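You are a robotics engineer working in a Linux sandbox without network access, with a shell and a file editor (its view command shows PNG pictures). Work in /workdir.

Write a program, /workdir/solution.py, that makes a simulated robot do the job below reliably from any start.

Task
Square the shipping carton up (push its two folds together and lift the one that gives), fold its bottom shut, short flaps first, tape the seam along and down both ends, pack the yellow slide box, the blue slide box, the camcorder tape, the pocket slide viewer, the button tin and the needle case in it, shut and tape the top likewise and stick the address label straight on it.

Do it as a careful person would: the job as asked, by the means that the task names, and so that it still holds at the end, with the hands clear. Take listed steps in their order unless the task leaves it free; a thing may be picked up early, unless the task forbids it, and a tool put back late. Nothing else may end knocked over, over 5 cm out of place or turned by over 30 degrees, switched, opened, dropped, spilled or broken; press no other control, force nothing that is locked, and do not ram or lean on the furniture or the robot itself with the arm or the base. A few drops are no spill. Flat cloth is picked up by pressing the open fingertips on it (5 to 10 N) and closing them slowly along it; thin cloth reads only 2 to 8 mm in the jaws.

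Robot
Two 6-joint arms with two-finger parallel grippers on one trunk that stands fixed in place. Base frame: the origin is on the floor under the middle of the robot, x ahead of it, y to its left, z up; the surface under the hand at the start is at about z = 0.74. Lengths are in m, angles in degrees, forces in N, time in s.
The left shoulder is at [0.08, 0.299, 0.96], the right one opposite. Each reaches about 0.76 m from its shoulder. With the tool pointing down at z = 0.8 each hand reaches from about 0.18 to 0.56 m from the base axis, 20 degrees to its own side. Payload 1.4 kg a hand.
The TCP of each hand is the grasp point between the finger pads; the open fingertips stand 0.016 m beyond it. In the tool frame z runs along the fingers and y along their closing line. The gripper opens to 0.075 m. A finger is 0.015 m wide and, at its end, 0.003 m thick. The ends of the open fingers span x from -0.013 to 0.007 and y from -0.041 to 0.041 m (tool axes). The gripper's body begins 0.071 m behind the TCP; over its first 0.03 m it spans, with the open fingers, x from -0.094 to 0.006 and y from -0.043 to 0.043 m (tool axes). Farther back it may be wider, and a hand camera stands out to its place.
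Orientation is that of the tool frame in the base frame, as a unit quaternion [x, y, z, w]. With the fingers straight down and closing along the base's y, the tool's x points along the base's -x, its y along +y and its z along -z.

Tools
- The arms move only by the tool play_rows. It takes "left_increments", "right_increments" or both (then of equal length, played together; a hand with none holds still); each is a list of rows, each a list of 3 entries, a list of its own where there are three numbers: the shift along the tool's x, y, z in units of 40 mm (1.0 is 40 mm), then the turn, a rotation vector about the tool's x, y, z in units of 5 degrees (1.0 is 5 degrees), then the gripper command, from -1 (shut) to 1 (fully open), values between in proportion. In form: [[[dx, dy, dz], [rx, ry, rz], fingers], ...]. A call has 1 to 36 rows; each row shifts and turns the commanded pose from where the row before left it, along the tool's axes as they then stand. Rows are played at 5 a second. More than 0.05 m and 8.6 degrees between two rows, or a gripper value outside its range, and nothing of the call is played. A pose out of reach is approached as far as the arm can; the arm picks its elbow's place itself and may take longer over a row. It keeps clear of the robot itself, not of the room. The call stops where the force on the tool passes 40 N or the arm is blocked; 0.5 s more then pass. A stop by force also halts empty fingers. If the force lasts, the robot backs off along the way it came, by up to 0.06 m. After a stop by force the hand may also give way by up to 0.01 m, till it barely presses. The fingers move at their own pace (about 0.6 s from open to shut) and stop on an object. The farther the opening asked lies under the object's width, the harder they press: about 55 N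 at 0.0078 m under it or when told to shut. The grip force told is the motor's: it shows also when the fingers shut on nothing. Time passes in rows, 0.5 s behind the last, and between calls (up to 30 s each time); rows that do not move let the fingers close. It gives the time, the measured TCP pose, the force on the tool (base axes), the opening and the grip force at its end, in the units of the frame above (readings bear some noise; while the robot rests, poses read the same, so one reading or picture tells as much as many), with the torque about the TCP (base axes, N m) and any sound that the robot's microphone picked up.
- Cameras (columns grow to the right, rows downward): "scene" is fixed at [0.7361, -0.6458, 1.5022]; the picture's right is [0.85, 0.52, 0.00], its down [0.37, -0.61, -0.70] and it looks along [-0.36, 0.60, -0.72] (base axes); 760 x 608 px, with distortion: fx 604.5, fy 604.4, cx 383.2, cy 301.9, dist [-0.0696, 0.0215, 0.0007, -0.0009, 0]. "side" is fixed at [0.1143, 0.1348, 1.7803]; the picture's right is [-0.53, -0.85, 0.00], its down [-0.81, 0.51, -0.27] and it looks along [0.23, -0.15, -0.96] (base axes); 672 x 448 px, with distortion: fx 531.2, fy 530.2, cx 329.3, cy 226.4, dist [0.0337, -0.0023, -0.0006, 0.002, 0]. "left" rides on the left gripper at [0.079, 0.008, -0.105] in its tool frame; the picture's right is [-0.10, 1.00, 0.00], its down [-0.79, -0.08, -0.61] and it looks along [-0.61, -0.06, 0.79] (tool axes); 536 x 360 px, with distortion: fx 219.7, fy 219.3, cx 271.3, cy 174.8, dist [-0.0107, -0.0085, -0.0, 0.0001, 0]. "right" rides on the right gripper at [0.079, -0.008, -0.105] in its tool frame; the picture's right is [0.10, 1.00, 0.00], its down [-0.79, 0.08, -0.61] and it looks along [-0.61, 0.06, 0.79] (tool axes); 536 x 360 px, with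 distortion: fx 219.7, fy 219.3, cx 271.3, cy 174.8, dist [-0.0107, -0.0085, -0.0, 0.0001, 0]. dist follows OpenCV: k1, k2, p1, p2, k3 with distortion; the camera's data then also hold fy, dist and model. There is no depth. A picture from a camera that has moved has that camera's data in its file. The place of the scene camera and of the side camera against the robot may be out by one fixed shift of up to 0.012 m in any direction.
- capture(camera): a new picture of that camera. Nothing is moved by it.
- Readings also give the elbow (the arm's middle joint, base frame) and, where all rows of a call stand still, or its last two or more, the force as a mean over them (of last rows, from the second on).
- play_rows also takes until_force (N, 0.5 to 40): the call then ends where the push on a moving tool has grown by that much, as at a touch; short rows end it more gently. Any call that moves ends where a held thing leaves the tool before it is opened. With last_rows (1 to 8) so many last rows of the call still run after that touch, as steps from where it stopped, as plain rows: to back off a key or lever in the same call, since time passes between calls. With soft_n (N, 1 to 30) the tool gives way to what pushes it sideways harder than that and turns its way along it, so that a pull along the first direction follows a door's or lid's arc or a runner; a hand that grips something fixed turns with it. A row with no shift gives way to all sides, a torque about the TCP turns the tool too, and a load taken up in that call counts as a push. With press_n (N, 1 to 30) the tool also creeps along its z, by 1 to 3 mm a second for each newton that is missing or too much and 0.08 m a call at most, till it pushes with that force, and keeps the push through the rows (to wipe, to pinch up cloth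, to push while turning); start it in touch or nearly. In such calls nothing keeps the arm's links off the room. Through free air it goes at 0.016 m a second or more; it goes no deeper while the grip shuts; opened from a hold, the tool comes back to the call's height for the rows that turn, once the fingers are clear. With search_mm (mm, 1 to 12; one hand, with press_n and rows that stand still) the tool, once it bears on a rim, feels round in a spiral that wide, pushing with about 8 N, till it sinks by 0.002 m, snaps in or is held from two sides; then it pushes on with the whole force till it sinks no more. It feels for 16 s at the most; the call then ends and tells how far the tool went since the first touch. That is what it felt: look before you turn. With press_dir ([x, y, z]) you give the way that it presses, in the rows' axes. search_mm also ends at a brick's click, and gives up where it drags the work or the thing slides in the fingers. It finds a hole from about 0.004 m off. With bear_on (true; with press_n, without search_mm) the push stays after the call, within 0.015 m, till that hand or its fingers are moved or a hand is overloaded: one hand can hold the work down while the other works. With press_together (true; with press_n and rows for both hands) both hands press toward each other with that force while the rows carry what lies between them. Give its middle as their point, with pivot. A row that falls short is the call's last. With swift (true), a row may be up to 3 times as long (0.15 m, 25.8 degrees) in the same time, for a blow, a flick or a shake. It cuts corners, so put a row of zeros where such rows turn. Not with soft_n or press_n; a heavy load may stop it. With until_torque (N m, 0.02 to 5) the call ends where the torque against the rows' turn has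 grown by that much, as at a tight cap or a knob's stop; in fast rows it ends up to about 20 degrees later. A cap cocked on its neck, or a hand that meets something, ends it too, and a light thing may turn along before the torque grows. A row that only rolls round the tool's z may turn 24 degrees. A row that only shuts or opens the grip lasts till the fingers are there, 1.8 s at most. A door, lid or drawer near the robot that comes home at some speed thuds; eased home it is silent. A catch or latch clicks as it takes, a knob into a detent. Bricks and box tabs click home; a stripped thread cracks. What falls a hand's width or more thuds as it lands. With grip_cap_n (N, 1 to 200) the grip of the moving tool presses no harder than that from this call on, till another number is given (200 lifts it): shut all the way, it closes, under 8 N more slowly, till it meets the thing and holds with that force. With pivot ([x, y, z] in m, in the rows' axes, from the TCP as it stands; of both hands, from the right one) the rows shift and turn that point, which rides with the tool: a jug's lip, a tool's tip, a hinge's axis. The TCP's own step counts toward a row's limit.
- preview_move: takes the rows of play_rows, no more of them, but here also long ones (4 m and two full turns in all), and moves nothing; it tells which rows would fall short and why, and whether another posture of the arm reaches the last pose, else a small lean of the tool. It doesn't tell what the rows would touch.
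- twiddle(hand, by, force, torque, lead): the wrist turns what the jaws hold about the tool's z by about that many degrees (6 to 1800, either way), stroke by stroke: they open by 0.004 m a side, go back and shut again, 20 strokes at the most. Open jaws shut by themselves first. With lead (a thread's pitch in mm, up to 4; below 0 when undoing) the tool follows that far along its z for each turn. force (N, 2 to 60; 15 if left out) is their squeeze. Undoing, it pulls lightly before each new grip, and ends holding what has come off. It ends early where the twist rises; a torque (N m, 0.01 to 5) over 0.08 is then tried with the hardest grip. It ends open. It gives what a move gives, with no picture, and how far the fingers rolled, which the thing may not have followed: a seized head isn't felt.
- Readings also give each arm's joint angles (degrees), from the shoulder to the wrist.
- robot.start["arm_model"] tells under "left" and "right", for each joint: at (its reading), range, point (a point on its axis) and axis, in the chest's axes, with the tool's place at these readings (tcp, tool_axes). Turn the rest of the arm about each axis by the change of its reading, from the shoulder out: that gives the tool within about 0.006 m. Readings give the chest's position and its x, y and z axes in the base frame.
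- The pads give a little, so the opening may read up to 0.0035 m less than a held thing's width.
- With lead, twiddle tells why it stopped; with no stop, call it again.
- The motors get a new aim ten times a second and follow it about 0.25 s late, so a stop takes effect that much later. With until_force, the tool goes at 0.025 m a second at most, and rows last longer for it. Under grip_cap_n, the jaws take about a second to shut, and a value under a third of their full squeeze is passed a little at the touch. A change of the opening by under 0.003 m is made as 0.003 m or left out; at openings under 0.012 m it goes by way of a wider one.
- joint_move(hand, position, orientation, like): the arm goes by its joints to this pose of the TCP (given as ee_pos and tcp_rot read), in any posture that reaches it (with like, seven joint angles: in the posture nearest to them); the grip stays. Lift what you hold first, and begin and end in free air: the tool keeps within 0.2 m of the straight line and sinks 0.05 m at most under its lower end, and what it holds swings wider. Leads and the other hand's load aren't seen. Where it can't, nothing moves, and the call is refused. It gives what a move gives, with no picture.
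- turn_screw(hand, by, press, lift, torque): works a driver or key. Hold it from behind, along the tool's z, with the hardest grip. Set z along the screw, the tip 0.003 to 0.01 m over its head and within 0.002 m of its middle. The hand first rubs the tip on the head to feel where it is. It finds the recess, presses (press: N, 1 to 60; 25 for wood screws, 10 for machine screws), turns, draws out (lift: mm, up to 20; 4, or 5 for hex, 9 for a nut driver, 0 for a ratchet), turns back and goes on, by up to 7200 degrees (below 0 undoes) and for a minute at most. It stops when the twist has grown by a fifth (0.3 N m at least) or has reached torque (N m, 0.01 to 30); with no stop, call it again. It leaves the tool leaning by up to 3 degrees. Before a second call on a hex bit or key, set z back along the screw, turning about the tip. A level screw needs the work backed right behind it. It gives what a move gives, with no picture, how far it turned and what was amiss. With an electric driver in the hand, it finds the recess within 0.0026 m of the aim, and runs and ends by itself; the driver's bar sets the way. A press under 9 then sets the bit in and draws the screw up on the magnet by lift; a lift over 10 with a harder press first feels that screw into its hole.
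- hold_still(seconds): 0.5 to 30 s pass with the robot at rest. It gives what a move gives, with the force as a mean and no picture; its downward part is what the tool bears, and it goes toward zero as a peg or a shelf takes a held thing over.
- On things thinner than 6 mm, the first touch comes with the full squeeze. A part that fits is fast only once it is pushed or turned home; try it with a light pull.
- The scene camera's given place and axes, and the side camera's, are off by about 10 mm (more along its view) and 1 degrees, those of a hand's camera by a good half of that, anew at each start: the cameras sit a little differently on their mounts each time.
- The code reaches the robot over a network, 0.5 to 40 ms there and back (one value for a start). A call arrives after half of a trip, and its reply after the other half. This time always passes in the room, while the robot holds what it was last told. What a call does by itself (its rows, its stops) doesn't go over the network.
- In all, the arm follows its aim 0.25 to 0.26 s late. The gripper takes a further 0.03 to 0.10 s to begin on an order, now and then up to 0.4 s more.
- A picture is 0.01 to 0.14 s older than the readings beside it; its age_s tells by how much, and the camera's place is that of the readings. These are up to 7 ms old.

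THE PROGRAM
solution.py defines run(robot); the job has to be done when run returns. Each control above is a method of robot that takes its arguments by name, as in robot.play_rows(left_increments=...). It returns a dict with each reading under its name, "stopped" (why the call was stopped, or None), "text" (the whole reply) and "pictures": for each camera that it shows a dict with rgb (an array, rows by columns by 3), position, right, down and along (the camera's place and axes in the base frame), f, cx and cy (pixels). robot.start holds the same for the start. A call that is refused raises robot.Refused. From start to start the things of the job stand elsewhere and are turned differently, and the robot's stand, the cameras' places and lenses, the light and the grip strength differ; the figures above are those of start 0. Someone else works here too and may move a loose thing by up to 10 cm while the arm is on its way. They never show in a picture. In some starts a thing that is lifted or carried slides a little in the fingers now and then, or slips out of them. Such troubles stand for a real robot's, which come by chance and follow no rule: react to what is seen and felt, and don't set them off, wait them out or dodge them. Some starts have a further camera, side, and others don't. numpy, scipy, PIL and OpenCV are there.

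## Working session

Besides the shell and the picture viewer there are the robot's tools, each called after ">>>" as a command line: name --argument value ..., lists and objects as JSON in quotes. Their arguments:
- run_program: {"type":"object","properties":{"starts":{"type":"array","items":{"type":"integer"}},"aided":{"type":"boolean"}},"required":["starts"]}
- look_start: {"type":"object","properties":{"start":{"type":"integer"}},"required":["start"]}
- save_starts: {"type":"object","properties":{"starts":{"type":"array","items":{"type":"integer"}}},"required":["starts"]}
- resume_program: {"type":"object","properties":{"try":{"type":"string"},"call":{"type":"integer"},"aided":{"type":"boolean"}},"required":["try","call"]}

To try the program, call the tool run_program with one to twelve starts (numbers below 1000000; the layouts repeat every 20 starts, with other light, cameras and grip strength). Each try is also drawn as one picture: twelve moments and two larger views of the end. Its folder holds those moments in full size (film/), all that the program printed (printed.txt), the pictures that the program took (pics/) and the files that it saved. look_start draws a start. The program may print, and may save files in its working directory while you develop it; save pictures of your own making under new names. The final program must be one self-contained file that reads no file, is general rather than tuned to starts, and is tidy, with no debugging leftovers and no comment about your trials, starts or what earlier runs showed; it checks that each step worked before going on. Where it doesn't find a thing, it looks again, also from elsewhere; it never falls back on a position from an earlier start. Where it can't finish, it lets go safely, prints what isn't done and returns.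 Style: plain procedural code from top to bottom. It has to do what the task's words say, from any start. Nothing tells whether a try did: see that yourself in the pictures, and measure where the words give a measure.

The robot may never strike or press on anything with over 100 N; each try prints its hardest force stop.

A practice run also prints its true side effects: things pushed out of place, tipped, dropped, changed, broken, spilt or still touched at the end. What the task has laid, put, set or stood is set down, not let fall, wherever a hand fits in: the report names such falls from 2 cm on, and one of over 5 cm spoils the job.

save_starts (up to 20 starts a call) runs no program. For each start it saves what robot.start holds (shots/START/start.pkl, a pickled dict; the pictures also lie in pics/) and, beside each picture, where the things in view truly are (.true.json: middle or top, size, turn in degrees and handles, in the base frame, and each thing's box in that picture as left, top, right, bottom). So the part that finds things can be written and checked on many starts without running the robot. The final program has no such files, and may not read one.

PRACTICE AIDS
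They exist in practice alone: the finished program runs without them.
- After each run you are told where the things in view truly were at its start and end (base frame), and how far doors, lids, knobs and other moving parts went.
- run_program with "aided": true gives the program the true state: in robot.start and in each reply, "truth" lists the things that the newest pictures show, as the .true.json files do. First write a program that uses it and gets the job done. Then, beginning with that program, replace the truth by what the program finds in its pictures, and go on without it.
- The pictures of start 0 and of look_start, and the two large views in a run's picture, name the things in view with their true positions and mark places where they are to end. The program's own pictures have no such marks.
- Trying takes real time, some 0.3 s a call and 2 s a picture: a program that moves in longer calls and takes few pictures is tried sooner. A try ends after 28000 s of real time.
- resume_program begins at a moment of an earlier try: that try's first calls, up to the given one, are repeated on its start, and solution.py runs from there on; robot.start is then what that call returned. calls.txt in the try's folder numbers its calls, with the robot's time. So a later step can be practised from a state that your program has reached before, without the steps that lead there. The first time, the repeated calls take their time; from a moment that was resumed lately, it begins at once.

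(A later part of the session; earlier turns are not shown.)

View /workdir/v/m.png

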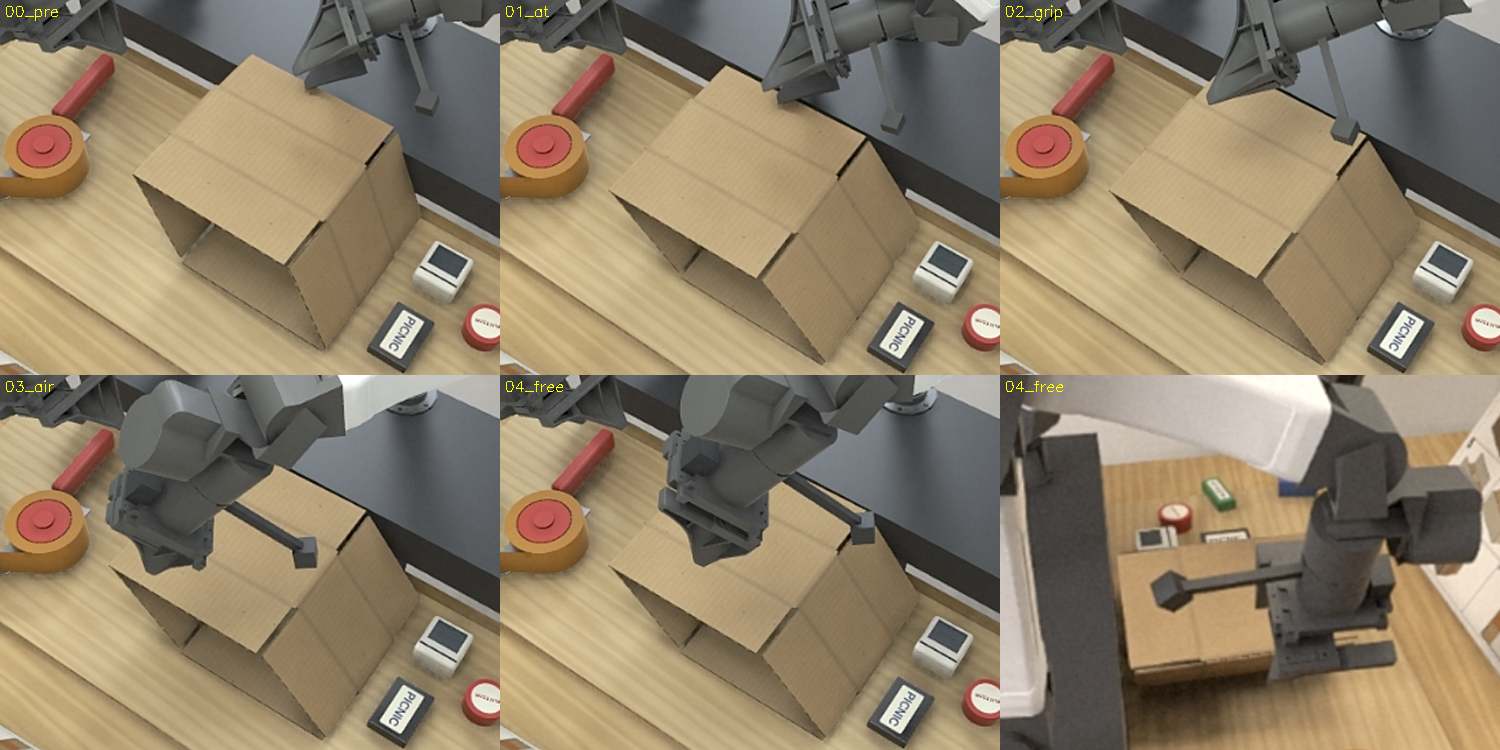

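```bash
cd /workdir && ls && wc -l src/*.py tools/*.py exp/*.py
```

```text
exp
pics
runs
shots
solution.py
src
start0
tools
v
  253 src/arm.py
   55 src/dbg.py
   96 src/kin.py
  189 src/see.py
   22 tools/body.py
   16 tools/fit1.py
   46 tools/fit2.py
    4 tools/fit3.py
   50 tools/fit4.py
   53 tools/fit5.py
   42 tools/lib.py
   11 tools/mk.py
   16 tools/mont.py
  154 tools/sfm.py
   13 tools/sv.py
   20 tools/trk.py
   22 exp/e10.py
   17 exp/e11.py
   22 exp/e12.py
   19 exp/e13.py
   18 exp/e14.py
   44 exp/e2.py
   11 exp/e3.py
   21 exp/e4.py
   20 exp/e5.py
   22 exp/e6.py
   29 exp/e7.py
   25 exp/e8.py
   40 exp/e9.py
 1350 total
```

```bash
cd /workdir && cat src/kin.py src/arm.py
```

```text
import numpy as np
import cv2
from scipy.spatial.transform import Rotation as Rot
from scipy.optimize import least_squares

HANDS = ('left', 'right')
SIDE = {'left': 1.0, 'right': -1.0}
X, Y, Z = np.eye(3)
DOWN = np.diag([-1.0, 1.0, -1.0])
LIMITS = np.array([[-148, 148], [-88, 118], [-70, 85], [-88, 88], [-88, 88], [-118, 118]], float)
LINKS = np.array([[0.02, 0, 0], [0, 0, 0.264], [0.245, 0, 0.06], [0.074, 0, 0], [0.1663, 0, 0], [0, 0, -0.044]])
AXES = (Z, Y, Y, Y, Z, X)
TOOL_AT_ZERO = np.array([[0, 0, 1.0], [0, 1, 0], [-1, 0, 0]])


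def vec(*a):
    return np.array(a, float)


def unit(v):
    return np.asarray(v, float) / np.linalg.norm(v)


def turn(axis, degrees):
    return cv2.Rodrigues(np.asarray(axis, float) * np.radians(degrees))[0]


def rotvec(R):
    return np.degrees(Rot.from_matrix(R).as_rotvec())


def frame(p, R=np.eye(3)):
    T = np.eye(4)
    T[:3, :3], T[:3, 3] = R, p
    return T


def inverse(T):
    return frame(-T[:3, :3].T @ T[:3, 3], T[:3, :3].T)


def apply(T, points):
    return np.asarray(points, float) @ T[:3, :3].T + T[:3, 3]


def joints_of(reply, hand):
    q, s = reply[hand + '_joint angles'], -SIDE[hand]
    return vec(s * q[0], q[1], q[3] - 90, q[4], -s * (q[5] - 90), s * q[6])


def chain(hand, q):
    """Tool frame, joint points and joint axes for the joint angles q."""
    p, R = vec(0.06, 0.3 * SIDE[hand], 0.96), np.eye(3)
    points, axes = [], []
    for axis, link, angle in zip(AXES, LINKS, q):
        points.append(p)
        axes.append(R @ axis)
        R = R @ turn(axis, angle)
        p = p + R @ link
    return frame(p, R @ TOOL_AT_ZERO), np.array(points), np.array(axes)


def forward(hand, q):
    return chain(hand, q)[0]


def joints_for(hand, T):
    """Joint angles, elbow up, that put the tool at T."""
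    z = T[:3, 2]
    w = T[:3, 3] - 0.1663 * z - 0.044 * T[:3, 0] - vec(0.06, 0.3 * SIDE[hand], 0.96)
    a1 = np.degrees(np.arctan2(w[1], w[0]))
    back = turn(Z, -a1)
    w, z = back @ w, back @ z
    pitch = np.arctan2(-z[2], z[0])
    if pitch < -np.pi / 2:
        pitch += 2 * np.pi
    a5 = np.degrees(np.arcsin(np.clip(z[1], -1, 1)))
    r, h = w[0] - 0.02 - 0.074 * np.cos(pitch), w[2] + 0.074 * np.sin(pitch)
    upper, fore, d = 0.264, np.hypot(0.245, 0.06), np.hypot(r, h)
    bend = np.arccos(np.clip((d * d - upper ** 2 - fore ** 2) / (2 * upper * fore), -1, 1))
    a2 = np.degrees(np.arctan2(r, h) - np.arctan2(fore * np.sin(bend), upper + fore * np.cos(bend)))
    a3 = np.degrees(bend + np.arctan2(0.06, 0.245)) - 90
    pitch = np.degrees(pitch)
    rest = (turn(Z, a1) @ turn(Y, pitch) @ turn(Z, a5)).T @ T[:3, 1]
    return vec(a1, a2, a3, pitch - a2 - a3, a5, np.degrees(np.arctan2(rest[2], rest[1])))


def margin(hand, T):
    """Degrees that the nearest joint has left at the pose T."""
    q = joints_for(hand, T)
    return min((q - LIMITS[:, 0]).min(), (LIMITS[:, 1] - q).min())


def aim(yaw=0.0, lean=0.0, roll=0.0):
    """Tool axes: fingers leant from straight down toward the heading yaw, then rolled."""
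    return turn(Z, yaw) @ turn(Y, -lean) @ DOWN @ turn(Z, roll)


# ---------------------------------------------------------------- moving the arms

MASSES = (0.12, 1.3, 0.85, 0.46, 0.37, 0.7)
FLEX = vec(0.05, 0.068, 0.02, 0.21, 0.18, 0.2)
PLAY = vec(0, 0.2, 0.17, 0.13, 0.12, 0)
DRAG = vec(0.57, 0.065, 0.04, 0.03, 0.14, 0.11)
FRICTION = vec(0.25, 0.6, 0.7, 0.55, 0.4, 0.4)
STIFFNESS = vec(80, 80, 80, 10, 10, 10)
OPEN, SHUT = 1.0, -1.0
S = {}


class Failed(Exception):
    pass


def reading(reply, hand):
    return frame(reply[hand + '_ee_pos'], Rot.from_quat(reply[hand + '_tcp_rot']).as_matrix())


def begin(robot):
    S.update(robot=robot, reply=robot.start, fixed={}, mount={}, solids={}, carried={})
    S['command'] = {h: reading(robot.start, h) for h in HANDS}
    S['goal'] = {h: reading(robot.start, h) for h in HANDS}
    S['grip'] = {h: OPEN for h in HANDS}
    S['push'] = {h: np.zeros(3) for h in HANDS}
    S['contact'] = {h: vec(0, 0, 0.016) for h in HANDS}
    S['load'] = {h: (np.zeros(3), np.zeros(3)) for h in HANDS}
    for key in ('offset', 'lead', 'way'):
        S[key] = {h: np.zeros(6) for h in HANDS}


def droop(hand, q):
    """How far the links give under their own weight, unseen by the motors."""
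    T, P, A = chain(hand, q)
    middles = np.array([P[1], (P[1] + P[2]) / 2, (P[2] + P[3]) / 2, P[3] * 0.25 + P[4] * 0.75,
                        P[4] + 0.035 * T[:3, 2], P[4] + 0.08 * T[:3, 2]])
    arms = np.array([np.array(MASSES[j:]) @ (middles[j:] - P[j]) for j in range(6)])
    torque = (np.cross(arms, -9.81 * Z) * A).sum(1)
    return FLEX * torque + PLAY * np.tanh(torque / 0.1)


def link_angles(hand):
    """The joint angles behind the gears, but for the encoders' offsets."""
    q = (joints_of(S['reply'], hand) + joints_for(hand, reading(S['reply'], hand))) / 2
    if abs(q - joints_of(S['reply'], hand)).max() > 0.3:
        q = joints_of(S['reply'], hand)
    behind = q - joints_for(hand, S['command'][hand])
    trail = np.clip(behind, -1.5 * FRICTION, 1.5 * FRICTION)
    return q + droop(hand, q) + DRAG * trail + FLEX * STIFFNESS * np.radians(behind - trail)


def pose(hand):
    return forward(hand, link_angles(hand) + S['offset'][hand])


def width(hand):
    return S['reply'][hand + '_width']


def opening(metres):
    return float(np.clip(metres / 0.0375 - 1, -1, 1))


def between(A, B, share):
    return frame(A[:3, 3] + share * (B[:3, 3] - A[:3, 3]), A[:3, :3] @ turn(rotvec(A[:3, :3].T @ B[:3, :3]), share))


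def distance(A, B):
    return np.linalg.norm(A[:3, 3] - B[:3, 3]), np.linalg.norm(rotvec(A[:3, :3].T @ B[:3, :3]))


def play(commands, **options):
    """Send the commanded poses of one or both hands as rows."""
    count = len(next(iter(commands.values())))
    for first in range(0, count, 36):
        rows = {}
        for hand, poses in commands.items():
            rows[hand + '_increments'] = []
            for T, grip in poses[first:first + 36]:
                step = inverse(S['command'][hand]) @ T
                rows[hand + '_increments'].append(
                    [(step[:3, 3] / 0.04).tolist(), (rotvec(step[:3, :3]) / 5).tolist(), float(grip)])
                S['command'][hand], S['grip'][hand] = T, grip
        S['reply'] = S['robot'].play_rows(**rows, **options)
        short = [hand for hand in commands if f'{hand} hand out of reach' in S['reply']['text']]
        stopped = S['reply']['stopped']
        for hand in commands if stopped else short:
            S['command'][hand] = reading(S['reply'], hand)
            if not stopped:
                anchor(hand)
            S['lead'][hand], S['way'][hand] = np.zeros(6), np.zeros(6)
            S['goal'][hand], S['push'][hand] = pose(hand), np.zeros(3)
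        if stopped or short:
            return stopped or 'out of reach'
    return None


def anchor(hand):
    """Make the robot's commanded pose the one kept here."""
    T = S['command'][hand]
    S['reply'] = S['robot'].joint_move(hand=hand, position=T[:3, 3].tolist(), like=S['reply'][hand + '_joint angles'],
                                       orientation=Rot.from_matrix(T[:3, :3]).as_quat().tolist())


def give(hand, q, force, at):
    """The degrees by which the joints' aims must lead for the hand to push with the force at a point of the tool."""
    T, P, A = chain(hand, q)
    return (np.cross(apply(T, at) - P, force) * A).sum(1) * (np.degrees(1 / STIFFNESS) + FLEX)


def move(paths, speed=0.2, spin=36.0, grip=None, push=None, wait=0, least=1, **options):
    """Take the hands together through their lists of true poses."""
    paths = {h: [p] if isinstance(p, np.ndarray) and p.ndim == 2 else list(p) for h, p in paths.items()}
    legs = max(len(p) for p in paths.values())
    paths = {h: [S['goal'][h]] + p + p[-1:] * (legs - len(p)) for h, p in paths.items()}
    commands = {h: [] for h in paths}
    last = {h: (joints_for(h, S['goal'][h]), S['command'][h]) for h in paths}
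    push = {h: np.asarray((push or {}).get(h, np.zeros(3)), float) for h in paths}
    for leg in range(legs):
        far, angle = np.max([distance(p[leg], p[leg + 1]) for p in paths.values()], 0)
        count = int(max(least, np.ceil(5 * far / speed - 0.05), np.ceil(5 * angle / spin - 0.05)))
        for i in range(count):
            aims = {}
            for h, p in paths.items():
                q = joints_for(h, between(p[leg], p[leg + 1], (i + 1) / count))
                if np.any(q < LIMITS[:, 0] - 8) or np.any(q > LIMITS[:, 1] + 8) or q[2] < -76:
                    raise Failed(f'the {h} arm cannot reach a pose on its way (joints {q.round()})')
                S['way'][h] = np.clip(S['way'][h] + (q - last[h][0]) / 0.4, -1, 1)
                force = S['push'][h] + (push[h] - S['push'][h]) * (leg + (i + 1) / count) / legs
                motor = (q - S['offset'][h] - droop(h, q) + S['lead'][h] + FRICTION * S['way'][h]
                         + give(h, q, force, S['contact'][h]) + give(h, q, *S['load'][h]))
                aims[h] = q, forward(h, np.clip(motor, LIMITS[:, 0] + 0.5, LIMITS[:, 1] - 0.5))
            far, angle = np.max([distance(last[h][1], aims[h][1]) for h in paths], 0)
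            parts = int(max(1, np.ceil(far / 0.049), np.ceil(angle / 8.5)))
            for h in paths:
                fingers = S['grip'][h] if grip is None else grip.get(h, S['grip'][h])
                commands[h] += [(between(last[h][1], aims[h][1], (k + 1) / parts), fingers) for k in range(parts)]
            last = aims
    for h, p in paths.items():
        S['goal'][h], S['push'][h] = p[-1], push[h]
        commands[h] += commands[h][-1:] * wait
    return play(commands, **options)


def settle(hands, within=0.0015, tries=5):
    """Take out what the soft joints fall short of the goal."""
    for _ in range(tries):
        short = {h: S['goal'][h][:3, 3] - pose(h)[:3, 3] for h in hands}
        off = [h for h in hands if np.any(abs(short[h]) > within)]
        if not off:
            return
        for h in off:
            beyond = shifted(S['goal'][h], np.clip(short[h], -0.008, 0.008))
            S['lead'][h] = S['lead'][h] + joints_for(h, beyond) - joints_for(h, S['goal'][h])
        move({h: S['goal'][h] for h in off})


def go(hand, path, grip=None, exact=False, **options):
    stopped = move({hand: path}, grip=None if grip is None else {hand: grip}, **options)
    if exact and not stopped:
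        settle([hand])
    return stopped


def fingers(hand, grip, **options):
    return play({hand: [(S['command'][hand], grip)] * 2}, **options)


def relax(hand):
    S['lead'][hand] = np.zeros(6)


def shifted(T, *by):
    return frame(T[:3, 3] + np.ravel(by), T[:3, :3])


def tip(point, R, at=(0, 0, 0.016)):
    """The pose that has the fingertips, or another spot of the tool, at the point."""
    return frame(np.asarray(point) - R @ at, R)


def swing(goals, grip=None, **options):
    """Go through free air by the joints' shortest way."""
    paths = {}
    for h, T in goals.items():
        a, b = joints_for(h, S['goal'][h]), joints_for(h, T)
        paths[h] = a, b
    count = int(max(abs(b - a).max() for a, b in paths.values()) / 14) + 1
    return move({h: [forward(h, q) for q in np.linspace(a, b, count + 1)[1:]] for h, (a, b) in paths.items()},
                grip=grip, **options)


# ---------------------------------------------------------------- keeping clear

PARK = {h: frame([0.27, 0.30 * SIDE[h], 1.07], aim(0, 25)) for h in HANDS}
STAND = [(frame([0, 0, 0.77]), (0.165, 0.42, 0.075)), (frame([0, 0, 1.1]), (0.035, 0.035, 0.4)),
         (frame([0.5, 0, 0.649]), (0.5, 1, 0.1))]


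def balls(hand, q, gap):
    """Balls (x, y, z, radius) that stand for the arm, its hand with the jaws so far apart, and what it carries."""
    T, P, _ = chain(hand, q)
    tool = [(x, y, -0.086, 0.019) for x in (-0.01, -0.044, -0.078) for y in (-0.03, 0, 0.03)]
    tool += [(x, s * (gap / 2 + y), z, r) for s in (-1, 1) for x, y, z, r in (
        (0, 0, 0.011, 0.005), (-0.004, 0.002, -0.004, 0.008), (-0.008, 0.004, -0.022, 0.012),
        (-0.006, 0.012, -0.052, 0.015), (-0.03, 0.008, -0.045, 0.014), (-0.056, 0.012, -0.06, 0.015))]
    tool += [(0.079, 0.008 * SIDE[hand], -0.11, 0.021), (0.045, 0, -0.12, 0.01), (0.015, 0, -0.13, 0.01),
             (-0.044, 0, -0.125, 0.033), (-0.044, 0, -0.166, 0.04), *S['carried'].get(hand, ())]
    tool = np.array(tool)
    arm = np.vstack([np.linspace(P[2], P[3], 7), (P[1] + P[2]) / 2])
    return np.vstack([np.c_[apply(T, tool[:, :3]), tool[:, 3]], np.c_[arm, np.full(8, 0.038)]])


def room(hand, q, gap, other=None):
    """How far the arm is from the stand, the table, the known things and the other arm's balls."""
    B = balls(hand, q, gap)
    least = 1.0 if other is None else (np.linalg.norm(B[:, None, :3] - other[:, :3], axis=2)
                                       - B[:, 3:] - other[:, 3]).min()
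    for T, half in STAND + list(S['solids'].values()):
        out = abs((B[:, :3] - T[:3, 3]) @ T[:3, :3]) - half
        least = min(least, (np.linalg.norm(np.maximum(out, 0), axis=1) + np.minimum(out.max(1), 0) - B[:, 3]).min())
    return least


def travel(hand, goal, grip=None, speed=0.22, spin=40.0):
    """Go to the goal by the joints, as high and far round as it takes to keep clear."""
    mate = HANDS[hand == 'left']
    other = balls(mate, joints_for(mate, S['goal'][mate]), width(mate))
    gap = max(width(hand), 0 if grip is None else (grip + 1) * 0.0375)
    a, b = joints_for(hand, S['goal'][hand]), joints_for(hand, goal)

    def raised(q, by):
        return np.clip(q + by * vec(0, -0.7, -0.3, 0.6, 0, 0), LIMITS[:, 0] + 4, LIMITS[:, 1] - 4) if by else q

    def cost(p, q):
        far = abs((q - p) * vec(1, 1, 1, 0.6, 0.5, 0.3)).max()
        tight = [max(0.0, 0.03 - room(hand, k, gap, other)) for k in np.linspace(p, q, int(far / 3) + 2)]
        return far * (1 + np.mean((np.array(tight) / 0.01) ** 3)) + 2

    nodes = [a, b] + [raised(q, by) for q in (a, b, (a + b) / 2) for by in (8, 20, 36)] + [joints_for(hand, PARK[hand])]
    routes, done = {0: (0.0, [0])}, set()
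    while 1 not in done:
        i = min(routes.keys() - done, key=routes.get)
        done.add(i)
        for j in set(range(len(nodes))) - done if i != 1 else ():
            routes[j] = min(routes.get(j, (np.inf, [])), (routes[i][0] + cost(nodes[i], nodes[j]), routes[i][1] + [j]))
    route = [nodes[i] for i in routes[1][1]]
    relax(hand)
    return go(hand, [forward(hand, k) for p, q in zip(route, route[1:])
                     for k in np.linspace(p, q, int(abs(q - p).max() / 14) + 2)[1:]], grip, speed=speed, spin=spin)
```

```bash
cd /workdir && cat src/see.py src/dbg.py tools/mk.py
```

```text
# ---------------------------------------------------------------- cameras

def given_place(picture):
    u, _, v = np.linalg.svd(np.array([picture['right'], picture['down'], picture['along']], float).T)
    return frame(picture['position'], u @ v)


def look(camera):
    """A new picture, with the camera's true place under 'T'."""
    picture = dict(S['robot'].capture(camera=camera)['pictures'][camera], name=camera)
    picture['T'] = S['fixed'].get(camera, given_place(picture))
    if camera in HANDS:
        picture['q'] = link_angles(camera)
        if camera not in S['mount']:
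            S['mount'][camera] = inverse(reading(S['reply'], camera)) @ picture['T']
        picture['T'] = pose(camera) @ S['mount'][camera]
    return picture


def lens(picture):
    K = np.array([[picture['f'], 0, picture['cx']], [0, picture.get('fy', picture['f']), picture['cy']], [0, 0, 1]])
    return K, np.array(picture.get('dist', np.zeros(5)), float)


def project(picture, points):
    K, (k1, k2, p1, p2, k3) = lens(picture)
    c = apply(inverse(picture['T']), points)
    depth = np.maximum(c[..., 2], 1e-3)
    x, y = c[..., 0] / depth, c[..., 1] / depth
    r = np.minimum(x * x + y * y, 10)
    s = 1 + k1 * r + k2 * r * r + k3 * r ** 3
    u = (x * s + 2 * p1 * x * y + p2 * (r + 2 * x * x)) * K[0, 0] + K[0, 2]
    v = (y * s + p1 * (r + 2 * y * y) + 2 * p2 * x * y) * K[1, 1] + K[1, 2]
    unseen = (c[..., 2] < 0.01) | (r > 1.5 * (K[0, 2] ** 2 + K[1, 2] ** 2) / K[0, 0] ** 2)
    return np.where(unseen[..., None], -99.0, np.stack([u, v], -1))


def bearings(picture, pixels):
    n = cv2.undistortPoints(np.asarray(pixels, float).reshape(-1, 1, 2), *lens(picture)).reshape(-1, 2)
    rays = np.c_[n, np.ones(len(n))]
    return rays / np.linalg.norm(rays, axis=1, keepdims=True)


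def on_plane(picture, pixels, height):
    rays, eye = bearings(picture, pixels) @ picture['T'][:3, :3].T, picture['T'][:3, 3]
    return eye + rays * ((height - eye[2]) / np.minimum(rays[:, 2:], -1e-3))


def grid(x0, x1, y0, y1, z, step):
    x, y = np.meshgrid(np.arange(x1, x0, -step), np.arange(y1, y0, -step), indexing='ij')
    return np.stack([x, y, np.full(x.shape, z)], -1)


def sample(picture, points, image=None):
    return cv2.remap(picture['rgb'] if image is None else image, project(picture, points).astype(np.float32),
                     None, cv2.INTER_LINEAR)


def features(picture, mask):
    """SIFT points of the picture itself and of the table as seen from above."""
    sift = cv2.SIFT_create(nfeatures=600, contrastThreshold=0.015, edgeThreshold=8, enable_precise_upscale=True)
    grey = cv2.cvtColor(picture['rgb'], cv2.COLOR_RGB2GRAY)
    plan = grid(0.1, 0.7, -0.75, 0.65, 0.755, 0.0016)
    seen = cv2.erode(sample(picture, plan, mask), np.ones((13, 13), np.uint8))
    pixels, marks = [np.zeros((0, 2))], [np.zeros((0, 128), np.float32)]
    for flat, image, allowed in ((False, grey, mask), (True, sample(picture, plan, grey), seen)):
        points, found = sift.detectAndCompute(image, allowed)
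        small = [p.size < 14 for p in points]
        if any(small):
            uv = np.array([p.pt for p in points])[small]
            if flat:
                uv = project(picture, plan[0, 0] - 0.0016 * np.c_[uv[:, 1], uv[:, 0], np.zeros(len(uv))])
            pixels.append(uv)
            marks.append(found[small])
    pixels, marks = np.vstack(pixels), np.vstack(marks)
    return pixels, bearings(picture, pixels), np.sqrt(marks / marks.sum(1, keepdims=True))


def matches(first, second, A, B):
    """Bearings of the points that two pictures, taken at about A and B, have in common."""
    alike = first[2] @ second[2].T
    j = alike.argmax(1)
    best = alike.max(1)
    i = np.nonzero((best > 0.92) & (alike.max(0)[j] == best))[0]
    j = j[i]
    same = abs(second[0][j][:, None] - second[0]).sum(2) < 4
    clear = 1 - best[i] < 0.7 * (1 - np.where(same, 0, alike[i]).max(1, initial=0))
    a, b = first[1][i[clear]], second[1][j[clear]]
    ra, rb, base = a @ A[:3, :3].T, b @ B[:3, :3].T, unit(B[:3, 3] - A[:3, 3])
    normal = np.cross(base, ra)
    likely = (abs((normal * rb).sum(1)) < 0.22 * np.linalg.norm(normal, axis=1)) & (ra @ base > rb @ base - 0.2)
    a, b = a[likely], b[likely]
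    if len(a) >= 14:
        good = cv2.findEssentialMat(a[:, :2] / a[:, 2:], b[:, :2] / b[:, 2:], np.eye(3), cv2.RANSAC, 0.99, 0.0045)[1]
        if good is not None and np.count_nonzero(good) >= 12:
            return a[good.ravel() > 0], b[good.ravel() > 0]
    return a[:0], b[:0]


def epipolar(places, I, J, a, b, focal):
    """Pixels by which matched bearings miss each other."""
    ra, rb = np.einsum('nij,nj->ni', places[I, :3, :3], a), np.einsum('nij,nj->ni', places[J, :3, :3], b)
    base = places[J, :3, 3] - places[I, :3, 3]
    ca, cb = np.cross(base, ra), np.cross(base, rb)
    return (ra * cb).sum(1) / np.sqrt((cb * cb).sum(1) / focal[I] ** 2 + (ca * ca).sum(1) / focal[J] ** 2)


def finger_marks(pictures):
    """Mask of what the open hand leaves free in its own pictures, and the pixels of its two tips."""
    light = np.percentile([p['rgb'][..., 0] for p in pictures], 65, axis=0).astype(np.float32)
    dark, bright = np.percentile(light[120:200, 170:370], [4, 70])
    _, labels = cv2.connectedComponents((light < (dark + bright) / 2).astype(np.uint8))
    hand = labels == np.bincount(labels[260:][labels[260:] > 0]).argmax()
    tips = []
    for left in (150, 268):
        v, u = np.nonzero(hand[:, left:left + 118])
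        top, column = v.min() - 5, int(u[v < v.min() + 2].mean()) + left - 7
        patch = cv2.resize(light[top:top + 14, column:column + 15], None, fx=4, fy=4, interpolation=cv2.INTER_CUBIC)
        v, u = np.nonzero(patch < np.percentile(patch, [4, 70]).mean())
        tips.append([(u[v < v.min() + 8].mean() + 0.5) / 4 - 0.5 + column, v.min() / 4 - 0.5 + top])
    hand[285:, 100:440] = True
    return cv2.erode((~hand).astype(np.uint8) * 255, np.ones((11, 11), np.uint8)), np.array(tips)


def calibrate(pictures):
    """Fit the encoders' offsets and the cameras' true places to pictures of the resting table."""
    fixed = [p['name'] for p in pictures if p['name'] not in HANDS]
    own = {h: [p for p in pictures if p['name'] == h] for h in HANDS}
    marks = {h: finger_marks(own[h]) for h in HANDS}
    S['free'] = {h: marks[h][0] for h in HANDS}
    found = [features(p, S['free'].get(p['name'], np.full(p['rgb'].shape[:2], 255, np.uint8))) for p in pictures]
    pairs = [(i, j, *matches(found[i], found[j], pictures[i]['T'], pictures[j]['T']))
             for i in range(len(pictures)) for j in range(i)]
    I, J = (np.concatenate([np.full(len(p[2]), p[k]) for p in pairs]) for k in (0, 1))
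    a, b = (np.vstack([p[k] for p in pairs]) for k in (2, 3))
    focal = np.array([p['f'] for p in pictures])
    spread = np.array([2, 1, 1, 3, 3, 4, 0.005, 0.005, 0.01, 0.5, 0.5, 0.5] * 2
                      + [0.015, 0.015, 0.02, 1, 1, 1] * len(fixed))

    def nudged(T, by):
        return T @ frame(by[:3], turn(by[3:6], 1))

    def unpack(x):
        x = x * spread
        return ({h: x[12 * k:12 * k + 6] for k, h in enumerate(HANDS)},
                {h: nudged(S['mount'][h], x[12 * k + 6:]) for k, h in enumerate(HANDS)},
                {p['name']: nudged(p['T'], x[24 + 6 * fixed.index(p['name']):]) for p in pictures if p['name'] in fixed})

    def misses(x):
        offset, mount, stands = unpack(x)
        places = np.array([stands[p['name']] if p['name'] in fixed else
                           forward(p['name'], p['q'] + offset[p['name']]) @ mount[p['name']] for p in pictures])
        tips = [project(dict(own[h][0], T=mount[h]), [[0.0047, -0.0395, 0.016], [0.0047, 0.0395, 0.016]])
                - marks[h][1] for h in HANDS]
        return np.r_[epipolar(places, I, J, a, b, focal), np.ravel(tips)]

    x = np.zeros(len(spread))
    for scale in (40, 20, 10, 5, 3, 2, 1.5, 1.5, 1.5):
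        miss = misses(x)
        weight = np.r_[np.full(len(I), 0.35), np.full(8, 2.0)] / np.sqrt(1 + (miss / scale) ** 2) ** 1.5
        slopes = np.array([(misses(x + 1e-3 * e) - miss) / 1e-3 for e in np.eye(len(x))]) * weight
        x -= np.linalg.solve(slopes @ slopes.T + np.eye(len(x)), slopes @ (miss * weight) + x)
    miss = misses(x)
    S['offset'], S['mount'], S['fixed'] = unpack(x)
    for h in HANDS:
        S['goal'][h] = pose(h)
    return np.count_nonzero(abs(miss) < 1), np.median(abs(miss)), miss[-8:]


# Tool place (y toward the hand's own side), heading, lean and roll of the calibration views.
SURVEY = ((0.30, 0.22, 0.99, -10, 5, 50), (0.33, 0.33, 0.93, 0, -12, 0), (0.45, 0.25, 0.98, -60, 25, 0),
          (0.44, 0.05, 0.94, -80, 10, -40), (0.40, -0.05, 1.08, -45, 35, -50), (0.33, -0.08, 0.93, -50, 10, 10),
          (0.33, 0.02, 0.96, 30, 25, 0), (0.28, 0.10, 0.95, -40, -8, -30), (0.28, 0.30, 0.98, -50, 35, -40),
          (0.36, 0.27, 0.95, 60, 8, -10), (0.27, 0.33, 1.0, 0, 0, -20))


def survey():
    pictures = []
    move(PARK)
    for hand in HANDS:
        s = SIDE[hand]
        for x, y, z, yaw, lean, roll in SURVEY:
            go(hand, frame([x, s * y, z], aim(s * yaw, lean, s * roll)), wait=2)
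            pictures.append(look(hand))
        go(hand, PARK[hand], wait=2)
        pictures.append(look(hand))
    return pictures + [look(name) for name in S['robot'].start['pictures'] if name not in HANDS]

import pickle,base64,zlib,time
np.set_printoptions(precision=3,suppress=True,linewidth=200)
class Counter:
    def __init__(s,robot,n): s.r=robot; s.n=n; s.start=robot.start; s.Refused=robot.Refused; s.truth={}
    def __getattr__(s,k):
        def f(**a):
            out=getattr(s.r,k)(**a); s.n+=1
            if out.get('stopped'): print('  STOP',s.n,out['stopped'][:200])
            for line in out['text'].split('\n'):
                if any(w in line for w in ('sound','short','heard','note')): print('  TXT',s.n,line[:200])
            if k=='capture':
                for t in out.get('truth',[]): s.truth[t['name']]=t
            return out
        return f
def check(name):
    pickle.dump(({k:v for k,v in S.items() if k!='robot'},S['robot'].n),open(f'ck_{name}.pkl','wb'))
    print('CHECK',name,S['robot'].n,'t',S['reply']['t'])
NSNAP=[0]
def snap(name,cams=('scene','side'),say=True):
    S['robot'].truth={}; out=[]
    for c in cams:
        p=look(c); cv2.imwrite(f'snap_{NSNAP[0]:02d}_{name}_{c}.png',p['rgb'][...,::-1]); out.append(p)
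    T=S['robot'].truth
    pickle.dump((out,T,{h:pose(h) for h in HANDS},{k:v for k,v in S['reply'].items() if k not in('pictures','truth')}),open(f'snap_{NSNAP[0]:02d}_{name}.pkl','wb'))
    if say:
        c=T.get('shipping carton',{})
        print(NSNAP[0],name,c.get('centre'),c.get('yaw'),c.get('tilt'),' '.join(''.join(w[0] for w in n.split()[2:])+'=%d'%t['now'] for n,t in T.items() if 'now' in t))
    NSNAP[0]+=1
    return T
def tell(*hands):
    for h in hands:
        P=pose(h); G=S['goal'][h]
        print('   ',h,P[:3,3],'err',((P[:3,3]-G[:3,3])*1000).round(1),rotvec(P[:3,:3]@G[:3,:3].T).round(1),'F',S['reply'][h+'_ft_force'],'w',width(h))
def start(robot):
    if STATE is None:
        begin(Counter(robot,0)); S['truth0']={t['name']:t for t in robot.start.get('truth',[])}
        return None
    st,n=pickle.loads(zlib.decompress(base64.b64decode(STATE)))
    begin(robot); S.update(st); S['robot']=Counter(robot,n)
    S.setdefault('push',{h:np.zeros(3) for h in HANDS})
    S.setdefault('load',{h:(np.zeros(3),np.zeros(3)) for h in HANDS})
    return STAGE
def force(h,at=None):
    at=S['contact'][h] if at is None else at
    q=joints_for(h,reading(S['reply'],h)); T,P,A=chain(h,q+S['offset'][h])
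    tau=np.radians(joints_for(h,S['command'][h])-q-give(h,q,*S['load'][h]))*STIFFNESS
    J=np.cross(A,apply(T,at)-P); w=1/(np.radians(FRICTION)*STIFFNESS)
    return np.linalg.lstsq(J*w[:,None],tau*w,rcond=None)[0].round(1)
def tf(*hands):
    print('     ',*[f"{h[0]} {apply(pose(h),S['contact'][h])} e{((apply(pose(h),S['contact'][h])-apply(S['goal'][h],S['contact'][h]))*1000).round().astype(int)} f{force(h)}" for h in hands])
def part(T,n):
    t=T.get('shipping carton '+n); return None if t is None else np.array(t['centre'])
def parts(T):
    print('     ',' '.join(''.join(w[0] for w in n.split()[2:])+str(t['centre']) for n,t in T.items() if 'now' in t))
import sys,pickle,base64,zlib,os,glob
parts=[p for p in ['kin','arm','see','find','job','dbg'] if os.path.exists(f'src/{p}.py')]
s=''.join(open(f'src/{p}.py').read() for p in parts)
if len(sys.argv)>2:
    d=glob.glob(f'runs/{sys.argv[2]}*')[0]
    raw=open(f'{d}/ck_{sys.argv[3]}.pkl','rb').read(); st,n=pickle.loads(raw)
    st['reply']={k:v for k,v in st['reply'].items() if k!='pictures'}
    s+=f"STATE={base64.b64encode(zlib.compress(pickle.dumps((st,n))))!r}\nSTAGE={sys.argv[3]!r}\n"; print('resume',d,n)
else: s+="STATE=None\n"
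s+=open(sys.argv[1]).read()
open('solution.py','w').write(s); compile(s,'solution.py','exec')
```

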